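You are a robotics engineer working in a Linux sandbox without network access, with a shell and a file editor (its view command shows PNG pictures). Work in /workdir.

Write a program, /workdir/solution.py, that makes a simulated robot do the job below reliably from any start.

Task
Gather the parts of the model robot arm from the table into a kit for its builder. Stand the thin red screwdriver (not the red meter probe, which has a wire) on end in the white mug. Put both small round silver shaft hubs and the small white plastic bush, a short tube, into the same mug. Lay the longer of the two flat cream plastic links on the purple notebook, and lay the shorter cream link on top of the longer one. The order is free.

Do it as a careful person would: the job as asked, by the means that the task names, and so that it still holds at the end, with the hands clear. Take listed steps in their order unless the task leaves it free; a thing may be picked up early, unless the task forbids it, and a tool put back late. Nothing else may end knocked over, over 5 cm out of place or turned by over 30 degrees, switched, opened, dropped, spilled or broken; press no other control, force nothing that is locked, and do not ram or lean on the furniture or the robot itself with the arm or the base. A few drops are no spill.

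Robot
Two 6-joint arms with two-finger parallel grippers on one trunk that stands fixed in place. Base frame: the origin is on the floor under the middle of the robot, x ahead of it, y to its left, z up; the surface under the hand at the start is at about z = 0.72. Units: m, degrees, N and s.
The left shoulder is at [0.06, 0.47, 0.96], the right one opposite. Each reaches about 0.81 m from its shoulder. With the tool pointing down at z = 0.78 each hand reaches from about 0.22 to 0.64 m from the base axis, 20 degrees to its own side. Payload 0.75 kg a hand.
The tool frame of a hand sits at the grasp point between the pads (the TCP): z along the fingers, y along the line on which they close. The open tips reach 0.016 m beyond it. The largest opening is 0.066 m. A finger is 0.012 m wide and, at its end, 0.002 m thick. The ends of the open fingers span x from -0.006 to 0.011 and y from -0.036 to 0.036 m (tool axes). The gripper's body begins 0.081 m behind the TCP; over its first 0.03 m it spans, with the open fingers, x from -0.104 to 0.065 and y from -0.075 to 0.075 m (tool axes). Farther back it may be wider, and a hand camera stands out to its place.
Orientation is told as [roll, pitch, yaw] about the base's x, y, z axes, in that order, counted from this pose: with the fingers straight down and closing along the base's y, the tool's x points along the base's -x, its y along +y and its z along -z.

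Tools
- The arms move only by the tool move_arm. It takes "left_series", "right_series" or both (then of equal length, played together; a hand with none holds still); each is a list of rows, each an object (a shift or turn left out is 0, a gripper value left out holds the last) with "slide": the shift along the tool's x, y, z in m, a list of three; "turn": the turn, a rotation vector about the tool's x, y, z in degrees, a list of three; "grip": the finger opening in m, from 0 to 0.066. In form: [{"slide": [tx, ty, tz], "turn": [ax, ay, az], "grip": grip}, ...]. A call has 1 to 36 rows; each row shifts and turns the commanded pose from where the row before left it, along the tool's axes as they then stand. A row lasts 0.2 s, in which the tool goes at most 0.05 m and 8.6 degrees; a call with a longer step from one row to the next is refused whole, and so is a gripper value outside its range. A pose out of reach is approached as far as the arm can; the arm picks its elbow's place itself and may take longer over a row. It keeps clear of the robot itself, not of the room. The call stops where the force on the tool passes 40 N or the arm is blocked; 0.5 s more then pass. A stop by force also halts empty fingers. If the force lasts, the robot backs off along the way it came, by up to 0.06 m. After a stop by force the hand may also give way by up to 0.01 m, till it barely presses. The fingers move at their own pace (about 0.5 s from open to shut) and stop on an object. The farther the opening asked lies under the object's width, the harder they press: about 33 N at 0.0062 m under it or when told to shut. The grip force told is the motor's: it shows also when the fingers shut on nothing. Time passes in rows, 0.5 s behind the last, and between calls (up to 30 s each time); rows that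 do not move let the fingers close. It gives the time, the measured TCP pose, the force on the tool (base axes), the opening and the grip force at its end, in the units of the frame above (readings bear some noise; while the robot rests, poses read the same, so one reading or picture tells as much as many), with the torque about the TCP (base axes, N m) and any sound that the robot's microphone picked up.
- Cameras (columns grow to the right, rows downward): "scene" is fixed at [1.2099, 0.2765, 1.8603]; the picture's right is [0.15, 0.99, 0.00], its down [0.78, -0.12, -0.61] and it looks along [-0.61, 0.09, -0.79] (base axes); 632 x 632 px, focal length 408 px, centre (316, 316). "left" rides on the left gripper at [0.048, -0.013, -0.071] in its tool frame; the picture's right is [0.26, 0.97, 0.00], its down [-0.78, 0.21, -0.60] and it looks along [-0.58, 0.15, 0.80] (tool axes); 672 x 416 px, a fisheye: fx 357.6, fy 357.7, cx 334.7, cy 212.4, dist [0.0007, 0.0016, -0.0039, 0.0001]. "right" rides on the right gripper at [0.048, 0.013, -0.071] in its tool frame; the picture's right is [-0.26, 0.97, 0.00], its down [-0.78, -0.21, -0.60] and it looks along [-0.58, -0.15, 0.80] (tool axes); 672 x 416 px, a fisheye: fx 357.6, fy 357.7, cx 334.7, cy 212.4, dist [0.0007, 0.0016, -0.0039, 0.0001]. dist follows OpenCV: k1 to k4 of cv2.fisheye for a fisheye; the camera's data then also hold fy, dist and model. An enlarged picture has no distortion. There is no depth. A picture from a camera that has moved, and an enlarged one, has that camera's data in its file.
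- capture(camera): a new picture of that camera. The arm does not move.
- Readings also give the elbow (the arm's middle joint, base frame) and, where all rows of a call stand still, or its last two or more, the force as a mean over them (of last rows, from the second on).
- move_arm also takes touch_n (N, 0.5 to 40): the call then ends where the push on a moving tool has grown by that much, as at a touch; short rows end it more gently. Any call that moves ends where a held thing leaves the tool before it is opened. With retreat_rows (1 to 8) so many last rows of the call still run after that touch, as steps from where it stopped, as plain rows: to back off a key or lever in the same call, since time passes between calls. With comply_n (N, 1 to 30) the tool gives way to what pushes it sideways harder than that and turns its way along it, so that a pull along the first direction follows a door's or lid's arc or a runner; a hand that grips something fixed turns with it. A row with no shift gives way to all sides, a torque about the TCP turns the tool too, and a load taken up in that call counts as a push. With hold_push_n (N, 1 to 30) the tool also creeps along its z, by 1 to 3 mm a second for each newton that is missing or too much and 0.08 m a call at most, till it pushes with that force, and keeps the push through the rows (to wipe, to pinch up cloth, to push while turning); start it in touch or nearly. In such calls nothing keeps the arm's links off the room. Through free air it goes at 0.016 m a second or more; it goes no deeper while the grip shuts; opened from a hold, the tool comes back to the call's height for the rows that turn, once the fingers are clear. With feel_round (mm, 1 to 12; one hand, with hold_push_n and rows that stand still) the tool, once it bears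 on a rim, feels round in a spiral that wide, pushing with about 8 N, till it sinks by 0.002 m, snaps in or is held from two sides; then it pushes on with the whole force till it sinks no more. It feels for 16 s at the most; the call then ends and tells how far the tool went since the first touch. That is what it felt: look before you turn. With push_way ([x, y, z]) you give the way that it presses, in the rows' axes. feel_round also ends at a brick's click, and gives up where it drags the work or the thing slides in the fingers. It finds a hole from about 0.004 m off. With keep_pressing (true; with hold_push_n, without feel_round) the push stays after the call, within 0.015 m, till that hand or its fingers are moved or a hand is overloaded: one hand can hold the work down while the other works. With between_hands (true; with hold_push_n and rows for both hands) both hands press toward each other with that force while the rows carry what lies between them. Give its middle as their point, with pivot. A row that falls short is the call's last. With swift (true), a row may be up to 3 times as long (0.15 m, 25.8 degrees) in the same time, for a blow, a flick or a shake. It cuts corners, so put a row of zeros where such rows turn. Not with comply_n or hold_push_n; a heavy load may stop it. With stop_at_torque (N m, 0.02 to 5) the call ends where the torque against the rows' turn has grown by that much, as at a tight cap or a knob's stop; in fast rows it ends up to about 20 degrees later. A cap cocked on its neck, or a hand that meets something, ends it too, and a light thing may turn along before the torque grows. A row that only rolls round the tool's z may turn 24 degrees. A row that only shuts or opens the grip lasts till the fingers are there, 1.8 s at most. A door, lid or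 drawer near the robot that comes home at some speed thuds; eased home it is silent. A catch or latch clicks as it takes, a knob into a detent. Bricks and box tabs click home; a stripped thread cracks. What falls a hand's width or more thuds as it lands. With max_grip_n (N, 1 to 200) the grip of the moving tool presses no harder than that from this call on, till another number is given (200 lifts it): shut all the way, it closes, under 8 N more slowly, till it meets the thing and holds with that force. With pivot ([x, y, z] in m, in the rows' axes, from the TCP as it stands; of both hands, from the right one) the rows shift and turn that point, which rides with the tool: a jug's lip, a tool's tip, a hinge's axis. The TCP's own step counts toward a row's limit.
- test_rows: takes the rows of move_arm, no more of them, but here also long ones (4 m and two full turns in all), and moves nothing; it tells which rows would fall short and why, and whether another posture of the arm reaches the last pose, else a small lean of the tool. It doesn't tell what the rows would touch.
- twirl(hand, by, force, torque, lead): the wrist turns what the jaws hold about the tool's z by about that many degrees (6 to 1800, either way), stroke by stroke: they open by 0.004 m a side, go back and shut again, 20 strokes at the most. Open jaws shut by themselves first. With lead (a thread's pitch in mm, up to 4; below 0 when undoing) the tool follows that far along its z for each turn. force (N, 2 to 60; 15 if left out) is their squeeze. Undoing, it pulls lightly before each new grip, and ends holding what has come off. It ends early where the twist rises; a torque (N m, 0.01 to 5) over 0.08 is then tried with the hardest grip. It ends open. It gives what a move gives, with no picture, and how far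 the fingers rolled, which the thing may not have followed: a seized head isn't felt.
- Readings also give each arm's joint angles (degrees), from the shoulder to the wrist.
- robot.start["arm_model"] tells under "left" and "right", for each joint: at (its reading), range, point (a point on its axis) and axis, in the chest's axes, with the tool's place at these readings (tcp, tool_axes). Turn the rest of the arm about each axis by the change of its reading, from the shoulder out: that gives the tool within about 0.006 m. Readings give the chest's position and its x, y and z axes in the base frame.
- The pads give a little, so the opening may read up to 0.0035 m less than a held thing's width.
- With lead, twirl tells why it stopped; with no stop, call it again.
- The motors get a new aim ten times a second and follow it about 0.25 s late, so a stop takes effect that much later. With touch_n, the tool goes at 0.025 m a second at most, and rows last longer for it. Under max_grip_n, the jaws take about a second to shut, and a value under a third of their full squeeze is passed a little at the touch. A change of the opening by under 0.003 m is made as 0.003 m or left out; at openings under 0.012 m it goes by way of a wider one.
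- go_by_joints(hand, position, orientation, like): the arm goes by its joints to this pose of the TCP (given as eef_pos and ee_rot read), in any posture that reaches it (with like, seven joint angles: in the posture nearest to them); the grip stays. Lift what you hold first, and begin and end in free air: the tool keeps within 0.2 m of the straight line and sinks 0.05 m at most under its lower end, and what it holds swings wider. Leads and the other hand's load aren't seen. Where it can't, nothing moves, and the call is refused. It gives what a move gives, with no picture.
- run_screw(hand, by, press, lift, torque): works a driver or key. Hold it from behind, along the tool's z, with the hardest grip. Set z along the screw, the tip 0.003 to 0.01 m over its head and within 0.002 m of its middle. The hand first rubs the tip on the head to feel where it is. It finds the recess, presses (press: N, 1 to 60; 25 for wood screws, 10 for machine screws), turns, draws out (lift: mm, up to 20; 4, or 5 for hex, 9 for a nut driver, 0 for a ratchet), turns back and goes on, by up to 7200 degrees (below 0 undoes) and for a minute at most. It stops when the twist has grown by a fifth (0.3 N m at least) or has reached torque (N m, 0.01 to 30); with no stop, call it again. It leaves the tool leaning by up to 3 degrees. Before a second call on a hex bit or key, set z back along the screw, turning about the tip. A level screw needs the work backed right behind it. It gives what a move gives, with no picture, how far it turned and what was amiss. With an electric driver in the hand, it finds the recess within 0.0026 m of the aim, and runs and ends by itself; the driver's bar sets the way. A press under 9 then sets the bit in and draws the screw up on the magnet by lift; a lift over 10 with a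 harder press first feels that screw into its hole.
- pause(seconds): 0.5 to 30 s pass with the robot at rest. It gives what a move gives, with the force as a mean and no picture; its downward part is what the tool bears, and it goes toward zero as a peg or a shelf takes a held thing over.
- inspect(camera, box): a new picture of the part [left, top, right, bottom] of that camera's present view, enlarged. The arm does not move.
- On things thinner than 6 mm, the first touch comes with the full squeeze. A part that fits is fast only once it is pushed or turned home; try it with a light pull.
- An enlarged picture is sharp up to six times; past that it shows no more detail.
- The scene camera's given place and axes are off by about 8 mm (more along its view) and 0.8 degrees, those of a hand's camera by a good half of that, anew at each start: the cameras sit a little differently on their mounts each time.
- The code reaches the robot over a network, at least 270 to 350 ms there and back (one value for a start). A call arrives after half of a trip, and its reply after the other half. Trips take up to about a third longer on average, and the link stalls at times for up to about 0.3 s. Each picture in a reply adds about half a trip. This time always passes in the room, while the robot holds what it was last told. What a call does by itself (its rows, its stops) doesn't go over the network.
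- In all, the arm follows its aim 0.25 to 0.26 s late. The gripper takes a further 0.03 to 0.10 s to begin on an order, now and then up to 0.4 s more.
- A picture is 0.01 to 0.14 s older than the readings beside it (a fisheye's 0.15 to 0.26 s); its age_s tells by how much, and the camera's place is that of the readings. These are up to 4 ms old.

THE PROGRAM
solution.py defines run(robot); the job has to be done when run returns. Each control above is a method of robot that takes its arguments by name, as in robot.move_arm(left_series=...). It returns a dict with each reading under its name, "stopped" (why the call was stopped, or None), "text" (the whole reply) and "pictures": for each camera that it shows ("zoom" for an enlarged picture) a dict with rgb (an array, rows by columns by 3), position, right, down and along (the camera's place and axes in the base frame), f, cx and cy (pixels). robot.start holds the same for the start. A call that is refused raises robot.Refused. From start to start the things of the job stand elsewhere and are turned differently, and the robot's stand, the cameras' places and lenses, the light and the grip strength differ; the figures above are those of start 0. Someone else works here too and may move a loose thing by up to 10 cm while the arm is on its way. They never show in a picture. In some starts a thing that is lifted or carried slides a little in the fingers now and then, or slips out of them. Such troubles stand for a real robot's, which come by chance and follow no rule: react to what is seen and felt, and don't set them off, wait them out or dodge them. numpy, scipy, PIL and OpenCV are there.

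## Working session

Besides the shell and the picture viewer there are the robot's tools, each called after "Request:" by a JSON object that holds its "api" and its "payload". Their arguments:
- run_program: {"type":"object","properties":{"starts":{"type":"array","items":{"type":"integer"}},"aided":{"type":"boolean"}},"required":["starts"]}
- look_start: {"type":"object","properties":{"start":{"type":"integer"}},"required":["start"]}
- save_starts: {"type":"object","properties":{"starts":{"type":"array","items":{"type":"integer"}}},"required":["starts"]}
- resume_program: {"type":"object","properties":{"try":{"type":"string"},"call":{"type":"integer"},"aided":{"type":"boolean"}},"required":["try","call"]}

Start 0 reads:
t: 0.0
left_eef_pos: [0.3047, 0.1808, 1.0896]
left_ee_rot: [0.5, 0.5, 0.0]
left_wrist_force: [0.2, 0.6, -0.1]
left_ft_torque: [0.01, -0.02, 0.0]
left_finger_gap: 0.0659
left_finger_force: 0.1
left_joint angles: [49.7, 4.6, 0.0, 78.6, 0.1, 97.5, 49.7]
left_elbow: [0.1142, 0.406, 1.2541]
right_eef_pos: [0.3427, -0.0877, 1.0002]
right_ee_rot: [-0.6, 0.4, 0.1]
right_wrist_force: [-1.0, 0.4, 0.3]
right_ft_torque: [0.02, -0.03, 0.02]
right_finger_gap: 0.0659
right_finger_force: 0.0
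right_joint angles: [53.5, 24.4, 0.0, 67.3, 0.0, 89.1, 53.4]
right_elbow: [0.1661, -0.3271, 1.209]
chest position: [0.0001, 0.0, 0.9599]
chest axes: [[1.0, 0.0, 0.0], [0.0, 1.0, 0.0], [0.0, 0.0, 1.0]]
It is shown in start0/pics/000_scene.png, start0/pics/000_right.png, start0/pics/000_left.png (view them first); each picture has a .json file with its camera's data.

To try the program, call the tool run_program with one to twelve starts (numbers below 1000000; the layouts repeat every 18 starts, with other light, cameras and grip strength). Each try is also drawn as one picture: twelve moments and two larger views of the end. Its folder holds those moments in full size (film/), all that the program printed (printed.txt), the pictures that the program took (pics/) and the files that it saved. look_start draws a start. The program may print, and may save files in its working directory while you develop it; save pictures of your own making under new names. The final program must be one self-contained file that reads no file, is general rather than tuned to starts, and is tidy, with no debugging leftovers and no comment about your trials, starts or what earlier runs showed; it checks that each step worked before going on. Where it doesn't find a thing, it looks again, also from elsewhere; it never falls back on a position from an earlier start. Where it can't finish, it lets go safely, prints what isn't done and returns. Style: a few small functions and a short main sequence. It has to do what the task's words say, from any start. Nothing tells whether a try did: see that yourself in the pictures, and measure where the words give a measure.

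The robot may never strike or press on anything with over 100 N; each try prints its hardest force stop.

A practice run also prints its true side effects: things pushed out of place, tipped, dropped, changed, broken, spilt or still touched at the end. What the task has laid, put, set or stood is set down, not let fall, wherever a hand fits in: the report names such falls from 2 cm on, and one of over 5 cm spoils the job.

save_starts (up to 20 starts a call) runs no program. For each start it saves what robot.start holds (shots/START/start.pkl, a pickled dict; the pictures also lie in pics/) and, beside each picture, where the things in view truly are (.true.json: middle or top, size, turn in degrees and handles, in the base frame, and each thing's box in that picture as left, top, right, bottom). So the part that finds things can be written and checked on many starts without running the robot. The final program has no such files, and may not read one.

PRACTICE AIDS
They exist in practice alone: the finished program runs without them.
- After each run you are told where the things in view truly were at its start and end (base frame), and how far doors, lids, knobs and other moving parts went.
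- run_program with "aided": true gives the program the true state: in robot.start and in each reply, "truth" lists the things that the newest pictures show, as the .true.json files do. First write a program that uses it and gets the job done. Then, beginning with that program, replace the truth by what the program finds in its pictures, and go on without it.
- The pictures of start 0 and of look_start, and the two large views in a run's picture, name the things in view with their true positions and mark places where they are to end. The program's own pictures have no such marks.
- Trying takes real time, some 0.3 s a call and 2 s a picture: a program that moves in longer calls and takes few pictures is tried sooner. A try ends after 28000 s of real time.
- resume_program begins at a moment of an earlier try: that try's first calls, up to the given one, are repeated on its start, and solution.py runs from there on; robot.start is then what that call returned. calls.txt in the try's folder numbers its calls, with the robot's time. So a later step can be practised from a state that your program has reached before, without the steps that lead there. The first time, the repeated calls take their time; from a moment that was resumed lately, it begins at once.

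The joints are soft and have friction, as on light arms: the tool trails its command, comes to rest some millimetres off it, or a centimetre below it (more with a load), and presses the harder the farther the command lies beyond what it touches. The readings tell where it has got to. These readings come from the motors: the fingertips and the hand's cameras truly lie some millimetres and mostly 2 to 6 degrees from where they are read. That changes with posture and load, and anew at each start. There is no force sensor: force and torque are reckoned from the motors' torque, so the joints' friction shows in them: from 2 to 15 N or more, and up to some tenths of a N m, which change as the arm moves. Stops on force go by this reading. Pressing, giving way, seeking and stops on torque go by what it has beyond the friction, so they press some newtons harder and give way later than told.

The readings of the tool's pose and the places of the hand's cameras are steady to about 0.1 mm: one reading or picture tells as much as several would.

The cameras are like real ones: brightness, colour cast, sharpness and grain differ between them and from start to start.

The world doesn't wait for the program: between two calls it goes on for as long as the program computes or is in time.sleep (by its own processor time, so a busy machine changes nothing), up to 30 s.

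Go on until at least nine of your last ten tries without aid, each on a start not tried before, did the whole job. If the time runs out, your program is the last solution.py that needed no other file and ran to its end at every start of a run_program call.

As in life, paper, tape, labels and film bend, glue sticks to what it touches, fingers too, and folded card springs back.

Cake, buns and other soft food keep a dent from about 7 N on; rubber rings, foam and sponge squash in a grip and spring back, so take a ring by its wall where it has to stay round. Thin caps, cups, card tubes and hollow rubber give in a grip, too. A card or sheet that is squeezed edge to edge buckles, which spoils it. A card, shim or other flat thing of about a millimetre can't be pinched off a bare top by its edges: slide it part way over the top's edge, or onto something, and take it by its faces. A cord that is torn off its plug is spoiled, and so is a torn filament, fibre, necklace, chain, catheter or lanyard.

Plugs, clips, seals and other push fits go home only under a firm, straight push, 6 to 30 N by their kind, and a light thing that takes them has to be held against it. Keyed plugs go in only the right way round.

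```bash
cd /workdir; ls -laR . | head -50; cat start0/pics/*.json; nproc; free -g; python3 -c "import cv2, scipy, numpy; print(cv2.__version__, scipy.__version__, numpy.__version__)"; pip list 2>/dev/null
```

```text
.:
total 16
drwxr-xr-x  4 agent agent 4096 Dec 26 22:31 .
drwxr-xr-x 22 root  root  4096 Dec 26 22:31 ..
drwxr-xr-x  2 agent agent 4096 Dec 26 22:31 pics
drwxr-xr-x  3 agent agent 4096 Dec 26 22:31 start0

./pics:
total 8
drwxr-xr-x 2 agent agent 4096 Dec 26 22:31 .
drwxr-xr-x 4 agent agent 4096 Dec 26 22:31 ..

./start0:
total 12
drwxr-xr-x 3 agent agent 4096 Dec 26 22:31 .
drwxr-xr-x 4 agent agent 4096 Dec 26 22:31 ..
drwxr-xr-x 2 agent agent 4096 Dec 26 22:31 pics

./start0/pics:
total 1328
drwxr-xr-x 2 agent agent   4096 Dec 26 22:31 .
drwxr-xr-x 3 agent agent   4096 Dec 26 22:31 ..
-rw-r--r-- 1 agent agent    274 Jan  1  1970 000_left.json
-rw-r--r-- 1 agent agent 388725 Jan  1  1970 000_left.png
-rw-r--r-- 1 agent agent    276 Jan  1  1970 000_right.json
-rw-r--r-- 1 agent agent 420120 Jan  1  1970 000_right.png
-rw-r--r-- 1 agent agent    194 Jan  1  1970 000_scene.json
-rw-r--r-- 1 agent agent 526752 Jan  1  1970 000_scene.png
{"position": [0.2575, 0.1677, 1.1601], "right": [-0.2561, 0.9666, 0.0114], "down": [0.7806, 0.1998, 0.5923], "along": [0.5702, 0.1605, -0.8056], "f": 357.6, "cx": 334.7, "cy": 212.4, "fy": 357.7, "dist": [0.0007, 0.0016, -0.0039, 0.0001], "model": "fisheye", "age_s": 0.208}{"position": [0.2963, -0.0751, 1.0709], "right": [0.2539, 0.9671, -0.0117], "down": [0.7805, -0.1978, 0.593], "along": [0.5712, -0.1596, -0.8051], "f": 357.6, "cx": 334.7, "cy": 212.4, "fy": 357.7, "dist": [0.0007, 0.0016, -0.0039, 0.0001], "model": "fisheye", "age_s": 0.233}{"position": [1.2099, 0.2765, 1.8603], "right": [0.1504, 0.9886, 0.0], "down": [0.78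, -0.1186, -0.6144], "along": [-0.6074, 0.0924, -0.789], "f": 408.1, "cx": 316.0, "cy": 316.0, "age_s": 0.122}2
               total        used        free      shared  buff/cache   available
Mem:               3           0           3           0           0           3
Swap:              0           0           0
4.12.0 1.16.1 2.3.5
```

View /workdir/start0/pics/000_scene.png

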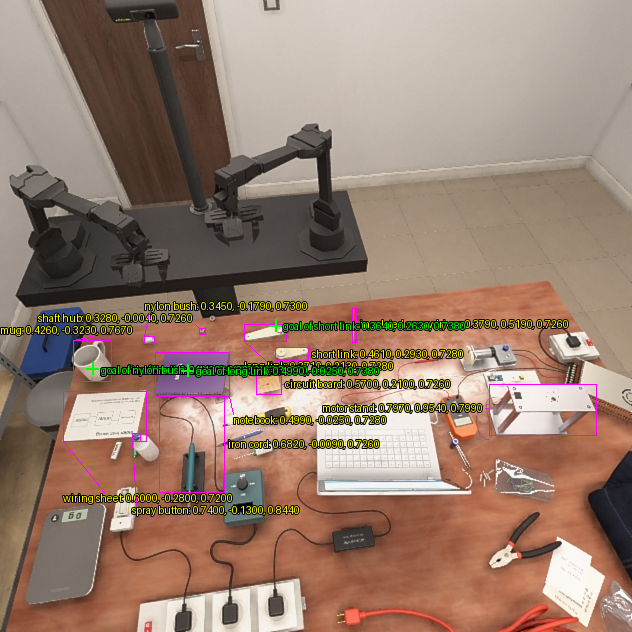

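View /workdir/start0/pics/000_right.png

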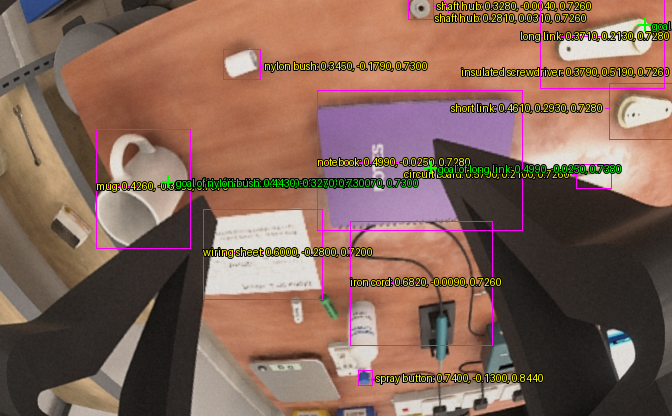

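View /workdir/start0/pics/000_left.png

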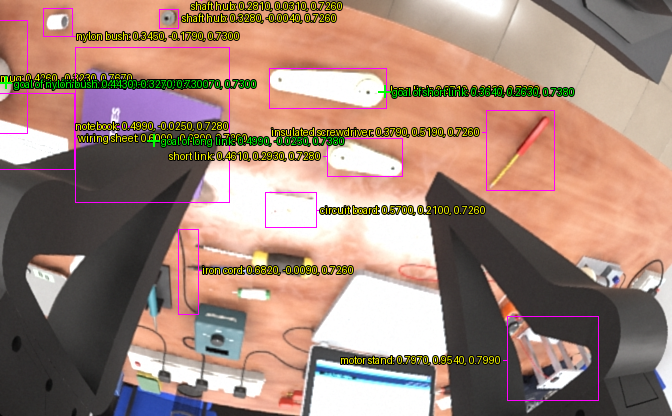

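Request:
{"api": "save_starts", "payload": {"starts": [0,1,2,3,4,5,6,7,8,9,10,11,12,13,14,15,16,17]}}

```text
shots/0: start.pkl, pics/000_scene.true.json, pics/000_right.true.json, pics/000_left.true.json
shots/1: start.pkl, pics/000_scene.true.json, pics/000_right.true.json, pics/000_left.true.json
shots/2: start.pkl, pics/000_scene.true.json, pics/000_right.true.json, pics/000_left.true.json
shots/3: start.pkl, pics/000_scene.true.json, pics/000_right.true.json, pics/000_left.true.json
shots/4: start.pkl, pics/000_scene.true.json, pics/000_right.true.json, pics/000_left.true.json
shots/5: start.pkl, pics/000_scene.true.json, pics/000_right.true.json, pics/000_left.true.json
shots/6: start.pkl, pics/000_scene.true.json, pics/000_right.true.json, pics/000_left.true.json
shots/7: start.pkl, pics/000_scene.true.json, pics/000_right.true.json, pics/000_left.true.json
shots/8: start.pkl, pics/000_scene.true.json, pics/000_right.true.json, pics/000_left.true.json
shots/9: start.pkl, pics/000_scene.true.json, pics/000_right.true.json, pics/000_left.true.json
shots/10: start.pkl, pics/000_scene.true.json, pics/000_right.true.json, pics/000_left.true.json
shots/11: start.pkl, pics/000_scene.true.json, pics/000_right.true.json, pics/000_left.true.json
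shots/12: start.pkl, pics/000_scene.true.json, pics/000_right.true.json, pics/000_left.true.json
shots/13: start.pkl, pics/000_scene.true.json, pics/000_right.true.json, pics/000_left.true.json
shots/14: start.pkl, pics/000_scene.true.json, pics/000_right.true.json, pics/000_left.true.json
shots/15: start.pkl, pics/000_scene.true.json, pics/000_right.true.json, pics/000_left.true.json
shots/16: start.pkl, pics/000_scene.true.json, pics/000_right.true.json, pics/000_left.true.json
shots/17: start.pkl, pics/000_scene.true.json, pics/000_right.true.json, pics/000_left.true.json
```

```bash
cd /workdir; ls -R shots/0; cat shots/0/pics/000_scene.true.json; echo; cat shots/0/pics/000_right.true.json; python3 -c "
import pickle
s=pickle.load(open('shots/0/start.pkl','rb'))
for k,v in s.items():
    if k=='pictures':
        for c,p in v.items(): print(c,{a:(b if a!='rgb' else b.shape) for a,b in p.items()})
    else: print(k,repr(v))
"
```

```text
shots/0:
pics
start.pkl

shots/0/pics:
000_left.json
000_left.png
000_left.true.json
000_right.json
000_right.png
000_right.true.json
000_scene.json
000_scene.png
000_scene.true.json
{"time_s": 0.0, "things": [{"name": "insulated screwdriver", "centre": [0.379, 0.519, 0.726], "size": [0.011, 0.145, 0.013], "yaw": -104.0, "tilt": 0, "foot_top_z": [0.72, 0.733], "box": [352, 308, 356, 342]}, {"name": "mug", "centre": [0.426, -0.323, 0.767], "size": [0.116, 0.078, 0.095], "yaw": 168.0, "tilt": 0, "foot_top_z": [0.72, 0.815], "handles": [[0.373, -0.312, 0.775]], "box": [73, 340, 111, 381]}, {"name": "motor stand", "centre": [0.797, 0.954, 0.799], "size": [0.203, 0.077, 0.159], "yaw": -98.0, "tilt": 0, "foot_top_z": [0.72, 0.879], "box": [489, 384, 596, 435]}, {"name": "shaft hub", "centre": [0.328, -0.004, 0.726], "size": [0.02, 0.02, 0.012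], "yaw": -18.0, "tilt": 0, "foot_top_z": [0.72, 0.732], "box": [199, 328, 205, 334]}, {"name": "shaft hub", "centre": [0.281, 0.031, 0.726], "size": [0.02, 0.02, 0.012], "yaw": -165.0, "tilt": 0, "foot_top_z": [0.72, 0.732]}, {"name": "nylon bush", "centre": [0.345, -0.179, 0.73], "size": [0.026, 0.02, 0.02], "yaw": 94.0, "tilt": 0, "foot_top_z": [0.72, 0.74], "box": [144, 336, 154, 343]}, {"name": "long link", "centre": [0.371, 0.213, 0.728], "size": [0.145, 0.044, 0.017], "yaw": -82.0, "tilt": 0, "foot_top_z": [0.72, 0.737], "box": [244, 324, 286, 341]}, {"name": "notebook", "centre": [0.499, -0.025, 0.728], "size": [0.155, 0.21, 0.013], "yaw": 173.0, "tilt": 1, "foot_top_z": [0.72, 0.737], "box": [155, 352, 229, 396]}, {"name": "short link", "centre": [0.461, 0.293, 0.728], "size": [0.11, 0.044, 0.017], "yaw": 90.0, "tilt": 0, "foot_top_z": [0.72, 0.737], "box": [275, 347, 308, 360]}, {"name": "wiring sheet", "centre": [0.6, -0.28, 0.72], "corners": [[0.681, -0.18, 0.72], [0.534, -0.17, 0.72], [0.519, -0.38, 0.721], [0.666, -0.39, 0.721]], "top_z": 0.721, "own_corners": [[0.534, -0.17, 0.72], [0.519, -0.38, 0.721], [0.666, -0.39, 0.721], [0.681, -0.18, 0.72]], "lies_open": 1.0, "box": [63, 391, 146, 441]}, {"name": "spray button", "centre": [0.74, -0.13, 0.844], "handles": [[0.74, -0.13, 0.851]], "moves": "slides", "axis": [0.0, 0.0, -1.0], "now": -0.0, "shut_open": [0.0, 0.006], "box": [132, 433, 140, 441]}, {"name": "iron cord", "centre": [0.682, -0.009, 0.726], "corners": [[0.871, 0.073, 0.729], [0.87, 0.08, 0.732], [0.569, -0.054, 0.722], [0.612, -0.121, 0.722]], "top_z": 0.76, "box": [159, 395, 224, 492]}, {"name": "circuit board", "centre": [0.57, 0.21, 0.726], "size": [0.07, 0.05, 0.012], "yaw": -85.0, "tilt": 0, "foot_top_z": [0.72, 0.732], "box": [256, 375,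 281, 394]}]}
{"time_s": 0.0, "things": [{"name": "insulated screwdriver", "centre": [0.379, 0.519, 0.726], "size": [0.011, 0.145, 0.013], "yaw": -104.0, "tilt": 0, "foot_top_z": [0.72, 0.733], "box": [723, 90, 728, 101]}, {"name": "mug", "centre": [0.426, -0.323, 0.767], "size": [0.116, 0.078, 0.095], "yaw": 168.0, "tilt": 0, "foot_top_z": [0.72, 0.815], "handles": [[0.373, -0.312, 0.775]], "box": [96, 129, 190, 248]}, {"name": "motor stand", "centre": [0.797, 0.954, 0.799], "size": [0.203, 0.077, 0.159], "yaw": -98.0, "tilt": 0, "foot_top_z": [0.72, 0.879]}, {"name": "shaft hub", "centre": [0.328, -0.004, 0.726], "size": [0.02, 0.02, 0.012], "yaw": -18.0, "tilt": 0, "foot_top_z": [0.72, 0.732], "box": [408, -4, 433, 19]}, {"name": "shaft hub", "centre": [0.281, 0.031, 0.726], "size": [0.02, 0.02, 0.012], "yaw": -165.0, "tilt": 0, "foot_top_z": [0.72, 0.732], "box": [435, -56, 462, -32]}, {"name": "nylon bush", "centre": [0.345, -0.179, 0.73], "size": [0.026, 0.02, 0.02], "yaw": 94.0, "tilt": 0, "foot_top_z": [0.72, 0.74], "box": [223, 49, 260, 79]}, {"name": "long link", "centre": [0.371, 0.213, 0.728], "size": [0.145, 0.044, 0.017], "yaw": -82.0, "tilt": 0, "foot_top_z": [0.72, 0.737], "box": [540, -15, 664, 88]}, {"name": "notebook", "centre": [0.499, -0.025, 0.728], "size": [0.155, 0.21, 0.013], "yaw": 173.0, "tilt": 1, "foot_top_z": [0.72, 0.737], "box": [317, 90, 522, 230]}, {"name": "short link", "centre": [0.461, 0.293, 0.728], "size": [0.11, 0.044, 0.017], "yaw": 90.0, "tilt": 0, "foot_top_z": [0.72, 0.737], "box": [609, 83, 677, 139]}, {"name": "wiring sheet", "centre": [0.6, -0.28, 0.72], "corners": [[0.681, -0.18, 0.72], [0.534, -0.17, 0.72], [0.519, -0.38, 0.721], [0.666, -0.39, 0.721]], "top_z": 0.721, "own_corners": [[0.534, -0.17, 0.72], [0.519, -0.38, 0.721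], [0.666, -0.39, 0.721], [0.681, -0.18, 0.72]], "lies_open": 1.0, "box": [203, 209, 322, 299]}, {"name": "spray button", "centre": [0.74, -0.13, 0.844], "handles": [[0.74, -0.13, 0.851]], "moves": "slides", "axis": [0.0, 0.0, -1.0], "now": -0.0, "shut_open": [0.0, 0.006], "box": [358, 370, 372, 385]}, {"name": "iron cord", "centre": [0.682, -0.009, 0.726], "corners": [[0.871, 0.073, 0.729], [0.87, 0.08, 0.732], [0.569, -0.054, 0.722], [0.612, -0.121, 0.722]], "top_z": 0.76, "box": [350, 221, 492, 345]}, {"name": "circuit board", "centre": [0.57, 0.21, 0.726], "size": [0.07, 0.05, 0.012], "yaw": -85.0, "tilt": 0, "foot_top_z": [0.72, 0.732], "box": [576, 164, 611, 188]}]}stopped None
text 't: 0.0\nleft_eef_pos: [0.3047, 0.1808, 1.0896]\nleft_ee_rot: [0.5, 0.5, 0.0]\nleft_wrist_force: [0.2, 0.6, -0.1]\nleft_ft_torque: [0.01, -0.02, 0.0]\nleft_finger_gap: 0.0659\nleft_finger_force: 0.1\nleft_joint angles: [49.7, 4.6, 0.0, 78.6, 0.1, 97.5, 49.7]\nleft_elbow: [0.1142, 0.406, 1.2541]\nright_eef_pos: [0.3427, -0.0877, 1.0002]\nright_ee_rot: [-0.6, 0.4, 0.1]\nright_wrist_force: [-1.0, 0.4, 0.3]\nright_ft_torque: [0.02, -0.03, 0.02]\nright_finger_gap: 0.0659\nright_finger_force: 0.0\nright_joint angles: [53.5, 24.4, 0.0, 67.3, 0.0, 89.1, 53.4]\nright_elbow: [0.1661, -0.3271, 1.209]\nchest position: [0.0001, 0.0, 0.9599]\nchest axes: [[1.0, 0.0, 0.0], [0.0, 1.0, 0.0], [0.0, 0.0, 1.0]]'
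t 0.0
left_eef_pos [0.3047, 0.1808, 1.0896]
left_ee_rot [0.5, 0.5, 0.0]
left_wrist_force [0.2, 0.6, -0.1]
left_ft_torque [0.01, -0.02, 0.0]
left_finger_gap 0.0659
left_finger_force 0.1
left_joint angles [49.7, 4.6, 0.0, 78.6, 0.1, 97.5, 49.7]
left_elbow [0.1142, 0.406, 1.2541]
right_eef_pos [0.3427, -0.0877, 1.0002]
right_ee_rot [-0.6, 0.4, 0.1]
right_wrist_force [-1.0, 0.4, 0.3]
right_ft_torque [0.02, -0.03, 0.02]
right_finger_gap 0.0659
right_finger_force 0.0
right_joint angles [53.5, 24.4, 0.0, 67.3, 0.0, 89.1, 53.4]
right_elbow [0.1661, -0.3271, 1.209]
chest position [0.0001, 0.0, 0.9599]
chest axes [[1.0, 0.0, 0.0], [0.0, 1.0, 0.0], [0.0, 0.0, 1.0]]
scene {'position': array([1.2099, 0.2765, 1.8603]), 'right': array([0.1504, 0.9886, 0.    ]), 'down': array([ 0.78  , -0.1186, -0.6144]), 'along': array([-0.6074,  0.0924, -0.789 ]), 'f': 408.1, 'cx': 316.0, 'cy': 316.0, 'age_s': 0.122, 'rgb': (632, 632, 3)}
right {'position': array([ 0.2963, -0.0751,  1.0709]), 'right': array([ 0.2539,  0.9671, -0.0117]), 'down': array([ 0.7805, -0.1978,  0.593 ]), 'along': array([ 0.5712, -0.1596, -0.8051]), 'f': 357.6, 'cx': 334.7, 'cy': 212.4, 'fy': 357.7, 'dist': array([ 0.0007,  0.0016, -0.0039,  0.0001]), 'model': 'fisheye', 'age_s': 0.233, 'rgb': (416, 672, 3)}
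left {'position': array([0.2575, 0.1677, 1.1601]), 'right': array([-0.2561,  0.9666,  0.0114]), 'down': array([0.7806, 0.1998, 0.5923]), 'along': array([ 0.5702,  0.1605, -0.8056]), 'f': 357.6, 'cx': 334.7, 'cy': 212.4, 'fy': 357.7, 'dist': array([ 0.0007,  0.0016, -0.0039,  0.0001]), 'model': 'fisheye', 'age_s': 0.208, 'rgb': (416, 672, 3)}
arm_model {'left': {'at': [49.73, 4.62, 0.0, 78.65, 0.06, 97.46, 49.68], 'range': [[-175.0, 175.0], [-104.0, 70.0], [0.0, 0.0], [2.0, 178.0], [-175.0, 175.0], [-105.0, 126.0], [-175.0, 175.0]], 'point': [[0.06, 0.47, -0.048], [0.06, 0.47, 0.0], [0.06, 0.47, 0.0], [0.114, 0.4063, 0.2942], [0.2424, 0.2547, 0.3177], [0.3066, 0.1789, 0.3294], [0.3056, 0.1799, 0.2247]], 'axis': [[0.0, 0.0, -1.0], [0.763, 0.6464, 0.0], [0.0, 0.0, 0.0], [0.763, 0.6464, 0.0], [-0.6419, 0.7578, -0.1172], [0.7631, 0.6463, -0.001], [0.009, -0.0091, 0.9999]], 'slides': [False, False, False, False, False, False, False], 'tcp': [0.3048, 0.1807, 0.1297], 'tool_axes': [[-1.0, 0.0003, 0.0082], [0.0003, 1.0, 0.0091], [-0.0082, 0.0091, -0.9999]]}, 'right': {'at': [53.51, 24.37, 0.0, 67.26, 0.03, 89.14, 53.37], 'range': [[-175.0, 175.0], [-104.0, 70.0], [0.0, 0.0], [2.0, 178.0], [-175.0, 175.0], [-105.0, 126.0], [-175.0, 175.0]], 'point': [[0.06, -0.47, -0.0481], [0.06, -0.47, 0.0], [0.06, -0.47, 0.0], [0.1659, -0.3269, 0.2487], [0.2848, -0.1661, 0.243], [0.3442, -0.0858, 0.2401], [0.3433, -0.0869, 0.1354]], 'axis': [[0.0, 0.0, 1.0], [-0.804, 0.5947, 0.0], [0.0, 0.0, 0.0], [-0.804, 0.5947, 0.0], [0.5944, 0.8037, -0.0286], [-0.804, 0.5947, 0.0005], [-0.0084, -0.0106, -0.9999]], 'slides': [False, False, False, False, False, False, False], 'tcp': [0.3426, -0.0879, 0.0404], 'tool_axes': [[-1.0, -0.0016, 0.0076], [-0.0016, 0.9999, -0.0106], [-0.0076, -0.0106, -0.9999]]}}
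```

```bash
cd /workdir; mkdir -p dev; cat > dev/summ.py <<'E'
import pickle, json, numpy as np
names=['insulated screwdriver','mug','shaft hub','nylon bush','long link','short link','notebook']
for i in range(18):
    s=pickle.load(open(f'shots/{i}/start.pkl','rb'))
    print('---',i,s['left_eef_pos'],s['left_ee_rot'],s['right_eef_pos'],s['right_ee_rot'],s['chest position'], s['pictures']['scene']['position'], s['pictures']['scene']['f'])
    seen=set()
    for c in ['scene','left','right']:
        for t in json.load(open(f'shots/{i}/pics/000_{c}.true.json'))['things']:
            k=(t['name'],tuple(t['centre']))
            if k in seen: continue
            seen.add(k)
            if t['name'] in names: print('   ',t['name'],t['centre'],t['size'],t['yaw'],t['tilt'],t['foot_top_z'],t.get('handles',''), c, t.get('box'))
    print('    others:',sorted(set(k[0] for k in seen if k[0] not in names)))
E
python3 dev/summ.py
```

```text
--- 0 [0.3047, 0.1808, 1.0896] [0.5, 0.5, 0.0] [0.3427, -0.0877, 1.0002] [-0.6, 0.4, 0.1] [0.0001, 0.0, 0.9599] [1.2099 0.2765 1.8603] 408.1
    insulated screwdriver [0.379, 0.519, 0.726] [0.011, 0.145, 0.013] -104.0 0 [0.72, 0.733]  scene [352, 308, 356, 342]
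    mug [0.426, -0.323, 0.767] [0.116, 0.078, 0.095] 168.0 0 [0.72, 0.815] [[0.373, -0.312, 0.775]] scene [73, 340, 111, 381]
    shaft hub [0.328, -0.004, 0.726] [0.02, 0.02, 0.012] -18.0 0 [0.72, 0.732]  scene [199, 328, 205, 334]
    shaft hub [0.281, 0.031, 0.726] [0.02, 0.02, 0.012] -165.0 0 [0.72, 0.732]  scene None
    nylon bush [0.345, -0.179, 0.73] [0.026, 0.02, 0.02] 94.0 0 [0.72, 0.74]  scene [144, 336, 154, 343]
    long link [0.371, 0.213, 0.728] [0.145, 0.044, 0.017] -82.0 0 [0.72, 0.737]  scene [244, 324, 286, 341]
    notebook [0.499, -0.025, 0.728] [0.155, 0.21, 0.013] 173.0 1 [0.72, 0.737]  scene [155, 352, 229, 396]
    short link [0.461, 0.293, 0.728] [0.11, 0.044, 0.017] 90.0 0 [0.72, 0.737]  scene [275, 347, 308, 360]
    others: ['circuit board', 'iron cord', 'motor stand', 'spray button', 'wiring sheet']
--- 1 [0.2859, 0.0525, 1.0808] [0.6, 0.3, -0.1] [0.3127, -0.1658, 1.0459] [-0.3, 0.4, 0.1] [-0.0001, -0.0001, 0.96] [ 0.9993 -0.5138  1.6268] 440.0
    insulated screwdriver [0.384, 0.364, 0.726] [0.011, 0.145, 0.013] 43.0 0 [0.72, 0.733]  scene [358, 248, 364, 280]
    mug [0.43, -0.388, 0.767] [0.116, 0.078, 0.095] 175.0 0 [0.72, 0.815] [[0.377, -0.384, 0.775]] scene [136, 406, 185, 462]
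    shaft hub [0.311, -0.153, 0.726] [0.02, 0.02, 0.012] -138.0 0 [0.72, 0.732]  scene [210, 345, 218, 353]
    shaft hub [0.404, -0.24, 0.726] [0.02, 0.02, 0.012] -127.0 0 [0.72, 0.732]  scene [205, 386, 214, 394]
    nylon bush [0.32, -0.308, 0.73] [0.026, 0.02, 0.02] -130.0 0 [0.72, 0.74]  scene [158, 382, 171, 392]
    long link [0.328, 0.056, 0.728] [0.145, 0.044, 0.017] -53.0 0 [0.72, 0.737]  scene [268, 289, 287, 329]
    notebook [0.516, -0.077, 0.729] [0.155, 0.21, 0.013] 89.0 1 [0.72, 0.738]  scene [241, 333, 343, 418]
    short link [0.497, 0.22, 0.728] [0.11, 0.044, 0.017] -145.0 0 [0.72, 0.737]  scene [341, 300, 380, 313]
    others: ['motor stand']
--- 2 [0.365, 0.2053, 1.0289] [0.5, 0.4, -0.1] [0.3346, -0.1171, 1.0334] [-0.5, 0.3, -0.1] [0.0001, 0.0001, 0.96] [ 1.0574 -0.7551  1.8567] 634.5
    insulated screwdriver [0.398, 0.385, 0.726] [0.011, 0.145, 0.013] 162.0 0 [0.72, 0.733]  scene [311, 252, 352, 276]
    mug [0.357, -0.332, 0.767] [0.116, 0.078, 0.095] -100.0 0 [0.72, 0.815] [[0.347, -0.384, 0.775]] scene [109, 404, 165, 461]
    shaft hub [0.355, -0.188, 0.726] [0.02, 0.02, 0.012] 162.0 0 [0.72, 0.732]  scene [179, 399, 188, 408]
    shaft hub [0.356, -0.034, 0.726] [0.02, 0.02, 0.012] 33.0 0 [0.72, 0.732]  scene [222, 354, 230, 363]
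    nylon bush [0.448, -0.12, 0.73] [0.026, 0.02, 0.02] 60.0 0 [0.72, 0.74]  scene [228, 392, 242, 405]
    long link [0.375, 0.163, 0.728] [0.145, 0.044, 0.017] 40.0 0 [0.72, 0.737]  scene [250, 304, 307, 321]
    notebook [0.561, -0.104, 0.729] [0.155, 0.21, 0.013] 5.0 2 [0.72, 0.738]  scene [228, 370, 334, 467]
    short link [0.508, 0.135, 0.728] [0.11, 0.044, 0.017] -62.0 0 [0.72, 0.737]  scene [310, 320, 328, 356]
    others: ['circuit board', 'motor stand']
--- 3 [0.3395, 0.1013, 0.9999] [0.7, 0.4, 0.0] [0.3233, -0.1439, 1.0007] [-0.6, 0.4, 0.1] [0.0001, 0.0001, 0.9599] [0.9191 0.7681 1.8502] 439.1
    insulated screwdriver [0.277, 0.398, 0.726] [0.011, 0.145, 0.013] 0.0 0 [0.72, 0.733]  scene [372, 275, 408, 306]
    mug [0.395, -0.336, 0.767] [0.116, 0.078, 0.095] 89.0 0 [0.72, 0.815] [[0.396, -0.283, 0.775]] scene [193, 149, 221, 186]
    shaft hub [0.299, -0.009, 0.726] [0.02, 0.02, 0.012] 151.0 0 [0.72, 0.732]  scene [292, 216, 298, 222]
    shaft hub [0.292, -0.208, 0.726] [0.02, 0.02, 0.012] -123.0 0 [0.72, 0.732]  scene None
    nylon bush [0.292, -0.332, 0.73] [0.026, 0.02, 0.02] 89.0 0 [0.72, 0.74]  scene [232, 162, 241, 171]
    long link [0.383, 0.206, 0.728] [0.145, 0.044, 0.017] -21.0 0 [0.72, 0.737]  scene [299, 260, 343, 282]
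    notebook [0.502, -0.134, 0.729] [0.155, 0.21, 0.013] 178.0 2 [0.72, 0.737]  scene [187, 199, 262, 260]
    short link [0.52, 0.029, 0.728] [0.11, 0.044, 0.017] 9.0 0 [0.72, 0.737]  scene [237, 249, 265, 275]
    others: ['circuit board', 'cross screwdriver', 'motor stand']
--- 4 [0.3509, 0.2292, 1.087] [0.4, 0.5, -0.1] [0.2754, -0.09, 1.0563] [-0.5, 0.4, 0.0] [0.0001, -0.0001, 0.9599] [ 0.5249 -0.4775  1.7891] 546.3
    insulated screwdriver [0.435, 0.435, 0.726] [0.011, 0.145, 0.013] 164.0 0 [0.72, 0.733]  scene [347, 217, 375, 256]
    mug [0.384, -0.301, 0.767] [0.116, 0.078, 0.095] -60.0 0 [0.72, 0.815] [[0.411, -0.347, 0.775]] scene [226, 483, 274, 556]
    shaft hub [0.295, -0.139, 0.726] [0.02, 0.02, 0.012] -36.0 0 [0.72, 0.732]  scene [233, 430, 243, 440]
    shaft hub [0.365, -0.007, 0.726] [0.02, 0.02, 0.012] -113.0 0 [0.72, 0.732]  scene [284, 380, 293, 390]
    nylon bush [0.289, -0.046, 0.73] [0.026, 0.02, 0.02] 22.0 0 [0.72, 0.74]  scene [242, 386, 255, 398]
    long link [0.398, 0.162, 0.728] [0.145, 0.044, 0.017] -86.0 0 [0.72, 0.737]  scene [312, 296, 335, 351]
    notebook [0.493, -0.097, 0.729] [0.155, 0.21, 0.013] -171.0 1 [0.72, 0.737]  scene [294, 386, 378, 494]
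    short link [0.488, 0.175, 0.728] [0.11, 0.044, 0.017] -114.0 0 [0.72, 0.737]  scene [345, 308, 379, 345]
    others: ['circuit board', 'motor stand']
--- 5 [0.2624, 0.124, 1.0969] [0.6, 0.3, 0.0] [0.3119, -0.1687, 1.0523] [-0.5, 0.3, 0.0] [-0.0, 0.0, 0.9599] [ 0.9465 -0.2795  1.8287] 416.5
    insulated screwdriver [0.467, 0.317, 0.726] [0.011, 0.145, 0.013] 18.0 0 [0.72, 0.733]  scene [339, 273, 361, 306]
    mug [0.432, -0.341, 0.767] [0.116, 0.078, 0.095] 96.0 0 [0.72, 0.815] [[0.426, -0.288, 0.775]] scene [133, 390, 180, 433]
    shaft hub [0.3, 0.047, 0.726] [0.02, 0.02, 0.012] 6.0 0 [0.72, 0.732]  scene [249, 300, 255, 306]
    shaft hub [0.424, -0.208, 0.726] [0.02, 0.02, 0.012] 84.0 0 [0.72, 0.732]  scene [202, 378, 210, 385]
    nylon bush [0.312, -0.269, 0.73] [0.026, 0.02, 0.02] 163.0 0 [0.72, 0.74]  scene [161, 360, 170, 372]
    long link [0.34, 0.209, 0.728] [0.145, 0.044, 0.017] -168.0 0 [0.72, 0.737]  scene [281, 270, 319, 297]
    notebook [0.468, -0.088, 0.726] [0.155, 0.21, 0.013] -97.0 0 [0.72, 0.733]  scene [209, 327, 290, 410]
    short link [0.388, 0.078, 0.728] [0.11, 0.044, 0.017] -26.0 0 [0.72, 0.737]  scene [268, 300, 285, 331]
    others: ['motor stand']
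--- 6 [0.3396, 0.0992, 1.0236] [0.6, 0.5, -0.1] [0.3541, -0.2223, 1.0449] [-0.3, 0.5, 0.0] [0.0, 0.0, 0.9599] [0.8379 0.9258 1.8148] 438.9
    insulated screwdriver [0.373, 0.299, 0.726] [0.011, 0.145, 0.013] -30.0 0 [0.72, 0.733]  scene [347, 258, 351, 298]
    mug [0.451, -0.413, 0.767] [0.116, 0.078, 0.095] -128.0 0 [0.72, 0.815] [[0.418, -0.456, 0.775]] scene [215, 125, 241, 161]
    shaft hub [0.295, -0.113, 0.726] [0.02, 0.02, 0.012] 56.0 0 [0.72, 0.732]  scene None
    shaft hub [0.335, -0.168, 0.726] [0.02, 0.02, 0.012] -50.0 0 [0.72, 0.732]  scene None
    nylon bush [0.342, -0.357, 0.73] [0.026, 0.02, 0.02] -103.0 0 [0.72, 0.74]  scene [261, 144, 268, 153]
    long link [0.32, 0.143, 0.728] [0.145, 0.044, 0.017] 89.0 0 [0.72, 0.737]  scene [324, 221, 352, 254]
    notebook [0.452, -0.136, 0.726] [0.155, 0.21, 0.013] -173.0 0 [0.72, 0.733]  scene [230, 170, 299, 226]
    short link [0.458, 0.119, 0.728] [0.11, 0.044, 0.017] 7.0 0 [0.72, 0.737]  scene [282, 237, 313, 259]
    others: ['circuit board', 'motor stand', 'spray button', 'wiring sheet']
--- 7 [0.3754, 0.2856, 1.0266] [0.3, 0.5, 0.0] [0.3402, -0.0971, 1.0002] [-0.7, 0.3, 0.0] [0.0002, 0.0001, 0.9598] [0.9215 1.3009 1.4813] 558.2
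    insulated screwdriver [0.375, 0.439, 0.726] [0.011, 0.145, 0.013] -6.0 0 [0.72, 0.733]  scene [354, 247, 381, 285]
    mug [0.399, -0.211, 0.767] [0.116, 0.078, 0.095] -177.0 0 [0.72, 0.815] [[0.346, -0.214, 0.775]] scene [234, 118, 273, 159]
    shaft hub [0.399, 0.038, 0.726] [0.02, 0.02, 0.012] -134.0 0 [0.72, 0.732]  scene [285, 185, 292, 192]
    shaft hub [0.413, -0.055, 0.726] [0.02, 0.02, 0.012] 177.0 0 [0.72, 0.732]  scene [268, 172, 274, 178]
    nylon bush [0.406, -0.103, 0.73] [0.026, 0.02, 0.02] 81.0 0 [0.72, 0.74]  scene [263, 160, 271, 171]
    long link [0.399, 0.254, 0.728] [0.145, 0.044, 0.017] 124.0 0 [0.72, 0.737]  scene [297, 215, 349, 239]
    notebook [0.557, -0.035, 0.729] [0.155, 0.21, 0.013] 108.0 1 [0.72, 0.738]  scene [177, 165, 272, 214]
    short link [0.508, 0.113, 0.728] [0.11, 0.044, 0.017] 4.0 0 [0.72, 0.737]  scene [241, 200, 281, 219]
    others: ['circuit board', 'motor stand']
--- 8 [0.3396, 0.1005, 1.0228] [0.5, 0.4, -0.1] [0.4093, -0.2348, 1.001] [-0.5, 0.5, 0.1] [-0.0001, -0.0001, 0.9601] [ 0.7509 -0.6445  1.6414] 525.4
    insulated screwdriver [0.424, 0.338, 0.726] [0.011, 0.145, 0.013] 131.0 0 [0.72, 0.733]  scene [342, 241, 396, 253]
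    mug [0.369, -0.415, 0.767] [0.116, 0.078, 0.095] -43.0 0 [0.72, 0.815] [[0.408, -0.452, 0.775]] scene [139, 439, 195, 513]
    shaft hub [0.318, -0.041, 0.726] [0.02, 0.02, 0.012] -29.0 0 [0.72, 0.732]  scene [254, 331, 263, 340]
    shaft hub [0.293, -0.09, 0.726] [0.02, 0.02, 0.012] 179.0 0 [0.72, 0.732]  scene [233, 343, 242, 352]
    nylon bush [0.333, -0.237, 0.73] [0.026, 0.02, 0.02] 135.0 0 [0.72, 0.74]  scene [208, 397, 221, 413]
    long link [0.386, 0.106, 0.728] [0.145, 0.044, 0.017] -12.0 0 [0.72, 0.737]  scene [293, 284, 342, 320]
    notebook [0.463, -0.113, 0.729] [0.155, 0.21, 0.013] -175.0 2 [0.72, 0.738]  scene [245, 335, 352, 439]
    short link [0.415, 0.223, 0.728] [0.11, 0.044, 0.017] 172.0 0 [0.72, 0.737]  scene [328, 263, 368, 288]
    others: ['alcohol sprayer', 'circuit board', 'iron cord', 'motor stand', 'rechargeable cell', 'spray button', 'wiring sheet']
--- 9 [0.3302, 0.1289, 1.0002] [0.6, 0.4, -0.1] [0.3243, -0.1414, 1.0005] [-0.6, 0.4, 0.0] [-0.0001, -0.0001, 0.9598] [0.9242 1.2266 1.5017] 568.5
    insulated screwdriver [0.319, 0.355, 0.726] [0.011, 0.145, 0.013] 110.0 0 [0.72, 0.733]  scene [347, 244, 387, 275]
    mug [0.348, -0.382, 0.767] [0.116, 0.078, 0.095] 46.0 0 [0.72, 0.815] [[0.386, -0.344, 0.775]] scene [219, 102, 247, 142]
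    shaft hub [0.302, -0.03, 0.726] [0.02, 0.02, 0.012] -120.0 0 [0.72, 0.732]  scene [294, 181, 302, 187]
    shaft hub [0.356, -0.016, 0.726] [0.02, 0.02, 0.012] -75.0 0 [0.72, 0.732]  scene [279, 188, 286, 194]
    nylon bush [0.472, -0.173, 0.73] [0.026, 0.02, 0.02] -154.0 0 [0.72, 0.74]  scene [215, 169, 226, 180]
    long link [0.34, 0.205, 0.728] [0.145, 0.044, 0.017] -167.0 0 [0.72, 0.737]  scene [304, 216, 351, 244]
    notebook [0.495, -0.062, 0.729] [0.155, 0.21, 0.013] 87.0 1 [0.72, 0.738]  scene [182, 174, 275, 219]
    short link [0.358, 0.091, 0.728] [0.11, 0.044, 0.017] 153.0 0 [0.72, 0.737]  scene [279, 203, 322, 216]
    others: ['circuit board', 'cross screwdriver', 'motor stand', 'spray button', 'wiring sheet']
--- 10 [0.3334, 0.2537, 1.0887] [0.4, 0.4, -0.1] [0.2823, -0.0667, 1.0499] [-0.7, 0.4, 0.1] [0.0001, -0.0, 0.96] [ 1.1497 -0.3572  1.6198] 435.0
    insulated screwdriver [0.522, 0.42, 0.726] [0.011, 0.145, 0.013] -149.0 0 [0.72, 0.733]  scene [353, 287, 365, 319]
    mug [0.456, -0.298, 0.767] [0.116, 0.078, 0.095] 3.0 0 [0.72, 0.815] [[0.509, -0.295, 0.775]] scene [94, 389, 142, 441]
    shaft hub [0.365, -0.093, 0.726] [0.02, 0.02, 0.012] -105.0 0 [0.72, 0.732]  scene [181, 359, 189, 366]
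    shaft hub [0.405, -0.067, 0.726] [0.02, 0.02, 0.012] -152.0 0 [0.72, 0.732]  scene [198, 362, 206, 370]
    nylon bush [0.374, -0.175, 0.73] [0.026, 0.02, 0.02] -24.0 0 [0.72, 0.74]  scene [154, 373, 164, 386]
    long link [0.372, 0.277, 0.728] [0.145, 0.044, 0.017] -150.0 0 [0.72, 0.737]  scene [269, 293, 314, 310]
    notebook [0.534, 0.003, 0.726] [0.155, 0.21, 0.013] -7.0 0 [0.72, 0.733]  scene [203, 344, 302, 422]
    short link [0.506, 0.232, 0.728] [0.11, 0.044, 0.017] 104.0 0 [0.72, 0.737]  scene [296, 318, 323, 344]
    others: ['motor stand']
--- 11 [0.2736, 0.0973, 1.0586] [0.6, 0.2, 0.0] [0.31, -0.1714, 1.0894] [-0.4, 0.3, 0.1] [0.0, -0.0, 0.9601] [ 0.5019 -0.6905  1.6854] 566.7
    insulated screwdriver [0.461, 0.295, 0.726] [0.011, 0.145, 0.013] -29.0 0 [0.72, 0.733]  scene [334, 232, 371, 267]
    mug [0.341, -0.405, 0.767] [0.116, 0.078, 0.095] 142.0 0 [0.72, 0.815] [[0.298, -0.372, 0.775]] scene [209, 494, 267, 566]
    shaft hub [0.327, -0.105, 0.726] [0.02, 0.02, 0.012] 5.0 0 [0.72, 0.732]  scene [260, 377, 270, 387]
    shaft hub [0.332, -0.215, 0.726] [0.02, 0.02, 0.012] -140.0 0 [0.72, 0.732]  scene [251, 426, 261, 437]
    nylon bush [0.438, -0.233, 0.73] [0.026, 0.02, 0.02] 24.0 0 [0.72, 0.74]  scene [302, 439, 319, 454]
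    long link [0.335, 0.081, 0.728] [0.145, 0.044, 0.017] 9.0 0 [0.72, 0.737]  scene [253, 302, 319, 320]
    notebook [0.499, -0.11, 0.729] [0.155, 0.21, 0.013] -90.0 1 [0.72, 0.738]  scene [291, 356, 406, 437]
    short link [0.375, 0.169, 0.728] [0.11, 0.044, 0.017] 158.0 0 [0.72, 0.737]  scene [289, 271, 332, 297]
    others: ['circuit board', 'motor stand']
--- 12 [0.328, 0.1336, 1.0008] [0.5, 0.4, 0.0] [0.3322, -0.1208, 1.0377] [-0.4, 0.4, 0.0] [0.0002, -0.0, 0.96] [ 1.1173 -0.2728  1.6519] 452.3
    insulated screwdriver [0.387, 0.293, 0.726] [0.011, 0.145, 0.013] 158.0 0 [0.72, 0.733]  scene [290, 297, 339, 308]
    mug [0.394, -0.337, 0.767] [0.116, 0.078, 0.095] 159.0 0 [0.72, 0.815] [[0.344, -0.318, 0.775]] scene [64, 387, 116, 446]
    shaft hub [0.261, 0.013, 0.726] [0.02, 0.02, 0.012] -95.0 0 [0.72, 0.732]  scene [203, 318, 211, 325]
    shaft hub [0.301, -0.026, 0.726] [0.02, 0.02, 0.012] 87.0 0 [0.72, 0.732]  scene [197, 333, 205, 340]
    nylon bush [0.324, -0.172, 0.73] [0.026, 0.02, 0.02] -170.0 0 [0.72, 0.74]  scene [147, 361, 160, 373]
    long link [0.314, 0.165, 0.728] [0.145, 0.044, 0.017] 3.0 0 [0.72, 0.737]  scene [245, 292, 281, 324]
    notebook [0.449, -0.06, 0.729] [0.155, 0.21, 0.013] -90.0 1 [0.72, 0.738]  scene [170, 338, 264, 424]
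    short link [0.421, 0.083, 0.728] [0.11, 0.044, 0.017] 4.0 0 [0.72, 0.737]  scene [244, 330, 274, 359]
    others: ['alcohol sprayer', 'circuit board', 'cross screwdriver', 'iron cord', 'motor stand', 'spray button', 'wiring sheet']
--- 13 [0.322, 0.1495, 1.0372] [0.5, 0.3, -0.1] [0.3405, -0.0965, 1.0007] [-0.6, 0.3, 0.0] [-0.0, -0.0002, 0.9599] [1.3829 0.1049 1.5779] 389.4
    insulated screwdriver [0.421, 0.388, 0.726] [0.011, 0.145, 0.013] 22.0 0 [0.72, 0.733]  scene [301, 334, 336, 353]
    mug [0.32, -0.325, 0.767] [0.116, 0.078, 0.095] 122.0 0 [0.72, 0.815] [[0.291, -0.279, 0.775]] scene [61, 335, 106, 375]
    shaft hub [0.252, 0.014, 0.726] [0.02, 0.02, 0.012] -18.0 0 [0.72, 0.732]  scene None
    shaft hub [0.252, -0.127, 0.726] [0.02, 0.02, 0.012] -94.0 0 [0.72, 0.732]  scene None
    nylon bush [0.328, -0.206, 0.73] [0.026, 0.02, 0.02] 53.0 0 [0.72, 0.74]  scene [126, 352, 138, 361]
    long link [0.295, 0.181, 0.728] [0.145, 0.044, 0.017] -167.0 0 [0.72, 0.737]  scene [242, 318, 264, 344]
    notebook [0.445, -0.006, 0.726] [0.155, 0.21, 0.013] -9.0 0 [0.72, 0.733]  scene [157, 351, 234, 393]
    short link [0.419, 0.202, 0.728] [0.11, 0.044, 0.017] -104.0 0 [0.72, 0.737]  scene [247, 347, 281, 358]
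    others: ['alcohol sprayer', 'circuit board', 'cross screwdriver', 'iron cord', 'motor stand', 'rechargeable cell', 'spray button', 'wiring sheet']
--- 14 [0.3544, 0.2228, 1.0631] [0.5, 0.5, -0.1] [0.3469, -0.0677, 0.9991] [-0.7, 0.4, 0.0] [0.0, -0.0001, 0.96] [ 1.0941 -0.2859  1.6401] 473.2
    insulated screwdriver [0.483, 0.428, 0.726] [0.011, 0.145, 0.013] -40.0 0 [0.72, 0.733]  scene [307, 272, 360, 278]
    mug [0.381, -0.209, 0.767] [0.116, 0.078, 0.095] -82.0 0 [0.72, 0.815] [[0.389, -0.262, 0.775]] scene [72, 354, 130, 408]
    shaft hub [0.415, 0.031, 0.726] [0.02, 0.02, 0.012] -83.0 0 [0.72, 0.732]  scene [198, 340, 206, 348]
    shaft hub [0.382, -0.089, 0.726] [0.02, 0.02, 0.012] -24.0 0 [0.72, 0.732]  scene [147, 362, 157, 370]
    nylon bush [0.4, -0.02, 0.73] [0.026, 0.02, 0.02] 139.0 0 [0.72, 0.74]  scene [175, 344, 185, 358]
    long link [0.412, 0.242, 0.728] [0.145, 0.044, 0.017] 72.0 0 [0.72, 0.737]  scene [239, 285, 291, 311]
    notebook [0.553, -0.051, 0.729] [0.155, 0.21, 0.013] 173.0 1 [0.72, 0.737]  scene [150, 352, 267, 451]
    short link [0.481, 0.111, 0.728] [0.11, 0.044, 0.017] 7.0 0 [0.72, 0.737]  scene [226, 326, 263, 354]
    others: ['circuit board', 'motor stand']
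--- 15 [0.3671, 0.2007, 1.0013] [0.4, 0.4, -0.1] [0.3703, -0.1941, 1.0014] [-0.4, 0.5, 0.0] [0.0001, -0.0, 0.96] [ 0.8808 -0.3765  1.8247] 418.1
    insulated screwdriver [0.339, 0.253, 0.726] [0.011, 0.145, 0.013] 170.0 0 [0.72, 0.733]  scene [292, 278, 326, 301]
    mug [0.44, -0.292, 0.767] [0.116, 0.078, 0.095] -76.0 0 [0.72, 0.815] [[0.453, -0.344, 0.775]] scene [186, 403, 224, 451]
    shaft hub [0.341, -0.077, 0.726] [0.02, 0.02, 0.012] 9.0 0 [0.72, 0.732]  scene [234, 356, 241, 363]
    shaft hub [0.41, -0.045, 0.726] [0.02, 0.02, 0.012] 18.0 0 [0.72, 0.732]  scene [258, 362, 265, 369]
    nylon bush [0.336, -0.164, 0.73] [0.026, 0.02, 0.02] 147.0 0 [0.72, 0.74]  scene [210, 372, 219, 384]
    long link [0.41, 0.169, 0.728] [0.145, 0.044, 0.017] -90.0 0 [0.72, 0.737]  scene [292, 302, 326, 335]
    notebook [0.543, -0.063, 0.729] [0.155, 0.21, 0.013] -90.0 1 [0.72, 0.738]  scene [246, 357, 336, 441]
    short link [0.443, 0.289, 0.728] [0.11, 0.044, 0.017] 5.0 0 [0.72, 0.737]  scene [325, 289, 355, 310]
    others: ['circuit board', 'motor stand', 'spray button', 'wiring sheet']
--- 16 [0.361, 0.211, 1.0011] [0.4, 0.5, -0.1] [0.331, -0.1259, 1.0014] [-0.4, 0.3, 0.1] [0.0001, -0.0001, 0.96] [1.0158 1.3474 1.0937] 868.2
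    insulated screwdriver [0.36, 0.368, 0.726] [0.011, 0.145, 0.013] 57.0 0 [0.72, 0.733]  scene [351, 357, 455, 367]
    mug [0.416, -0.38, 0.767] [0.116, 0.078, 0.095] 110.0 0 [0.72, 0.815] [[0.397, -0.33, 0.775]] scene [159, 223, 204, 274]
    shaft hub [0.357, -0.119, 0.726] [0.02, 0.02, 0.012] -148.0 0 [0.72, 0.732]  scene [256, 288, 267, 296]
    shaft hub [0.41, -0.207, 0.726] [0.02, 0.02, 0.012] 146.0 0 [0.72, 0.732]  scene [213, 282, 223, 289]
    nylon bush [0.328, -0.058, 0.73] [0.026, 0.02, 0.02] 46.0 0 [0.72, 0.74]  scene [282, 288, 297, 302]
    long link [0.34, 0.23, 0.728] [0.145, 0.044, 0.017] -15.0 0 [0.72, 0.737]  scene [319, 326, 410, 345]
    notebook [0.496, 0.009, 0.729] [0.155, 0.21, 0.013] -82.0 1 [0.72, 0.737]  scene [141, 294, 292, 336]
    short link [0.505, 0.287, 0.728] [0.11, 0.044, 0.017] 4.0 0 [0.72, 0.737]  scene [249, 347, 320, 373]
    others: ['circuit board', 'cross screwdriver', 'iron cord', 'motor stand', 'spray button', 'wiring sheet']
--- 17 [0.3297, 0.129, 1.0395] [0.6, 0.5, 0.0] [0.3137, -0.1641, 1.0775] [-0.4, 0.5, 0.0] [0.0002, 0.0001, 0.96] [1.7405 0.6165 1.6762] 547.7
    insulated screwdriver [0.343, 0.307, 0.726] [0.011, 0.145, 0.013] -96.0 0 [0.72, 0.733]  scene [295, 317, 311, 343]
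    mug [0.455, -0.288, 0.767] [0.116, 0.078, 0.095] 60.0 0 [0.72, 0.815] [[0.482, -0.241, 0.775]] scene [88, 298, 120, 336]
    shaft hub [0.417, 0.075, 0.726] [0.02, 0.02, 0.012] -84.0 0 [0.72, 0.732]  scene [221, 333, 228, 339]
    shaft hub [0.391, -0.166, 0.726] [0.02, 0.02, 0.012] -93.0 0 [0.72, 0.732]  scene [152, 321, 159, 327]
    nylon bush [0.293, -0.208, 0.73] [0.026, 0.02, 0.02] 60.0 0 [0.72, 0.74]  scene [151, 302, 161, 310]
    long link [0.336, 0.128, 0.728] [0.145, 0.044, 0.017] 74.0 0 [0.72, 0.737]  scene [229, 314, 269, 332]
    notebook [0.494, -0.091, 0.729] [0.155, 0.21, 0.013] 3.0 2 [0.72, 0.737]  scene [120, 327, 205, 363]
    short link [0.463, 0.222, 0.728] [0.11, 0.044, 0.017] 85.0 0 [0.72, 0.737]  scene [249, 342, 284, 356]
    others: ['circuit board', 'motor stand']
```

```bash
cd /workdir; cat > dev/mont.py <<'E'
import cv2, numpy as np
for k in range(3):
    ims=[cv2.imread(f'shots/{i}/pics/000_scene.png') for i in range(6*k,6*k+6)]
    cv2.imwrite(f'dev/m{k}.png',np.vstack([np.hstack(ims[:3]),np.hstack(ims[3:])]))
E
python3 dev/mont.py
```

```text
(no output)
```

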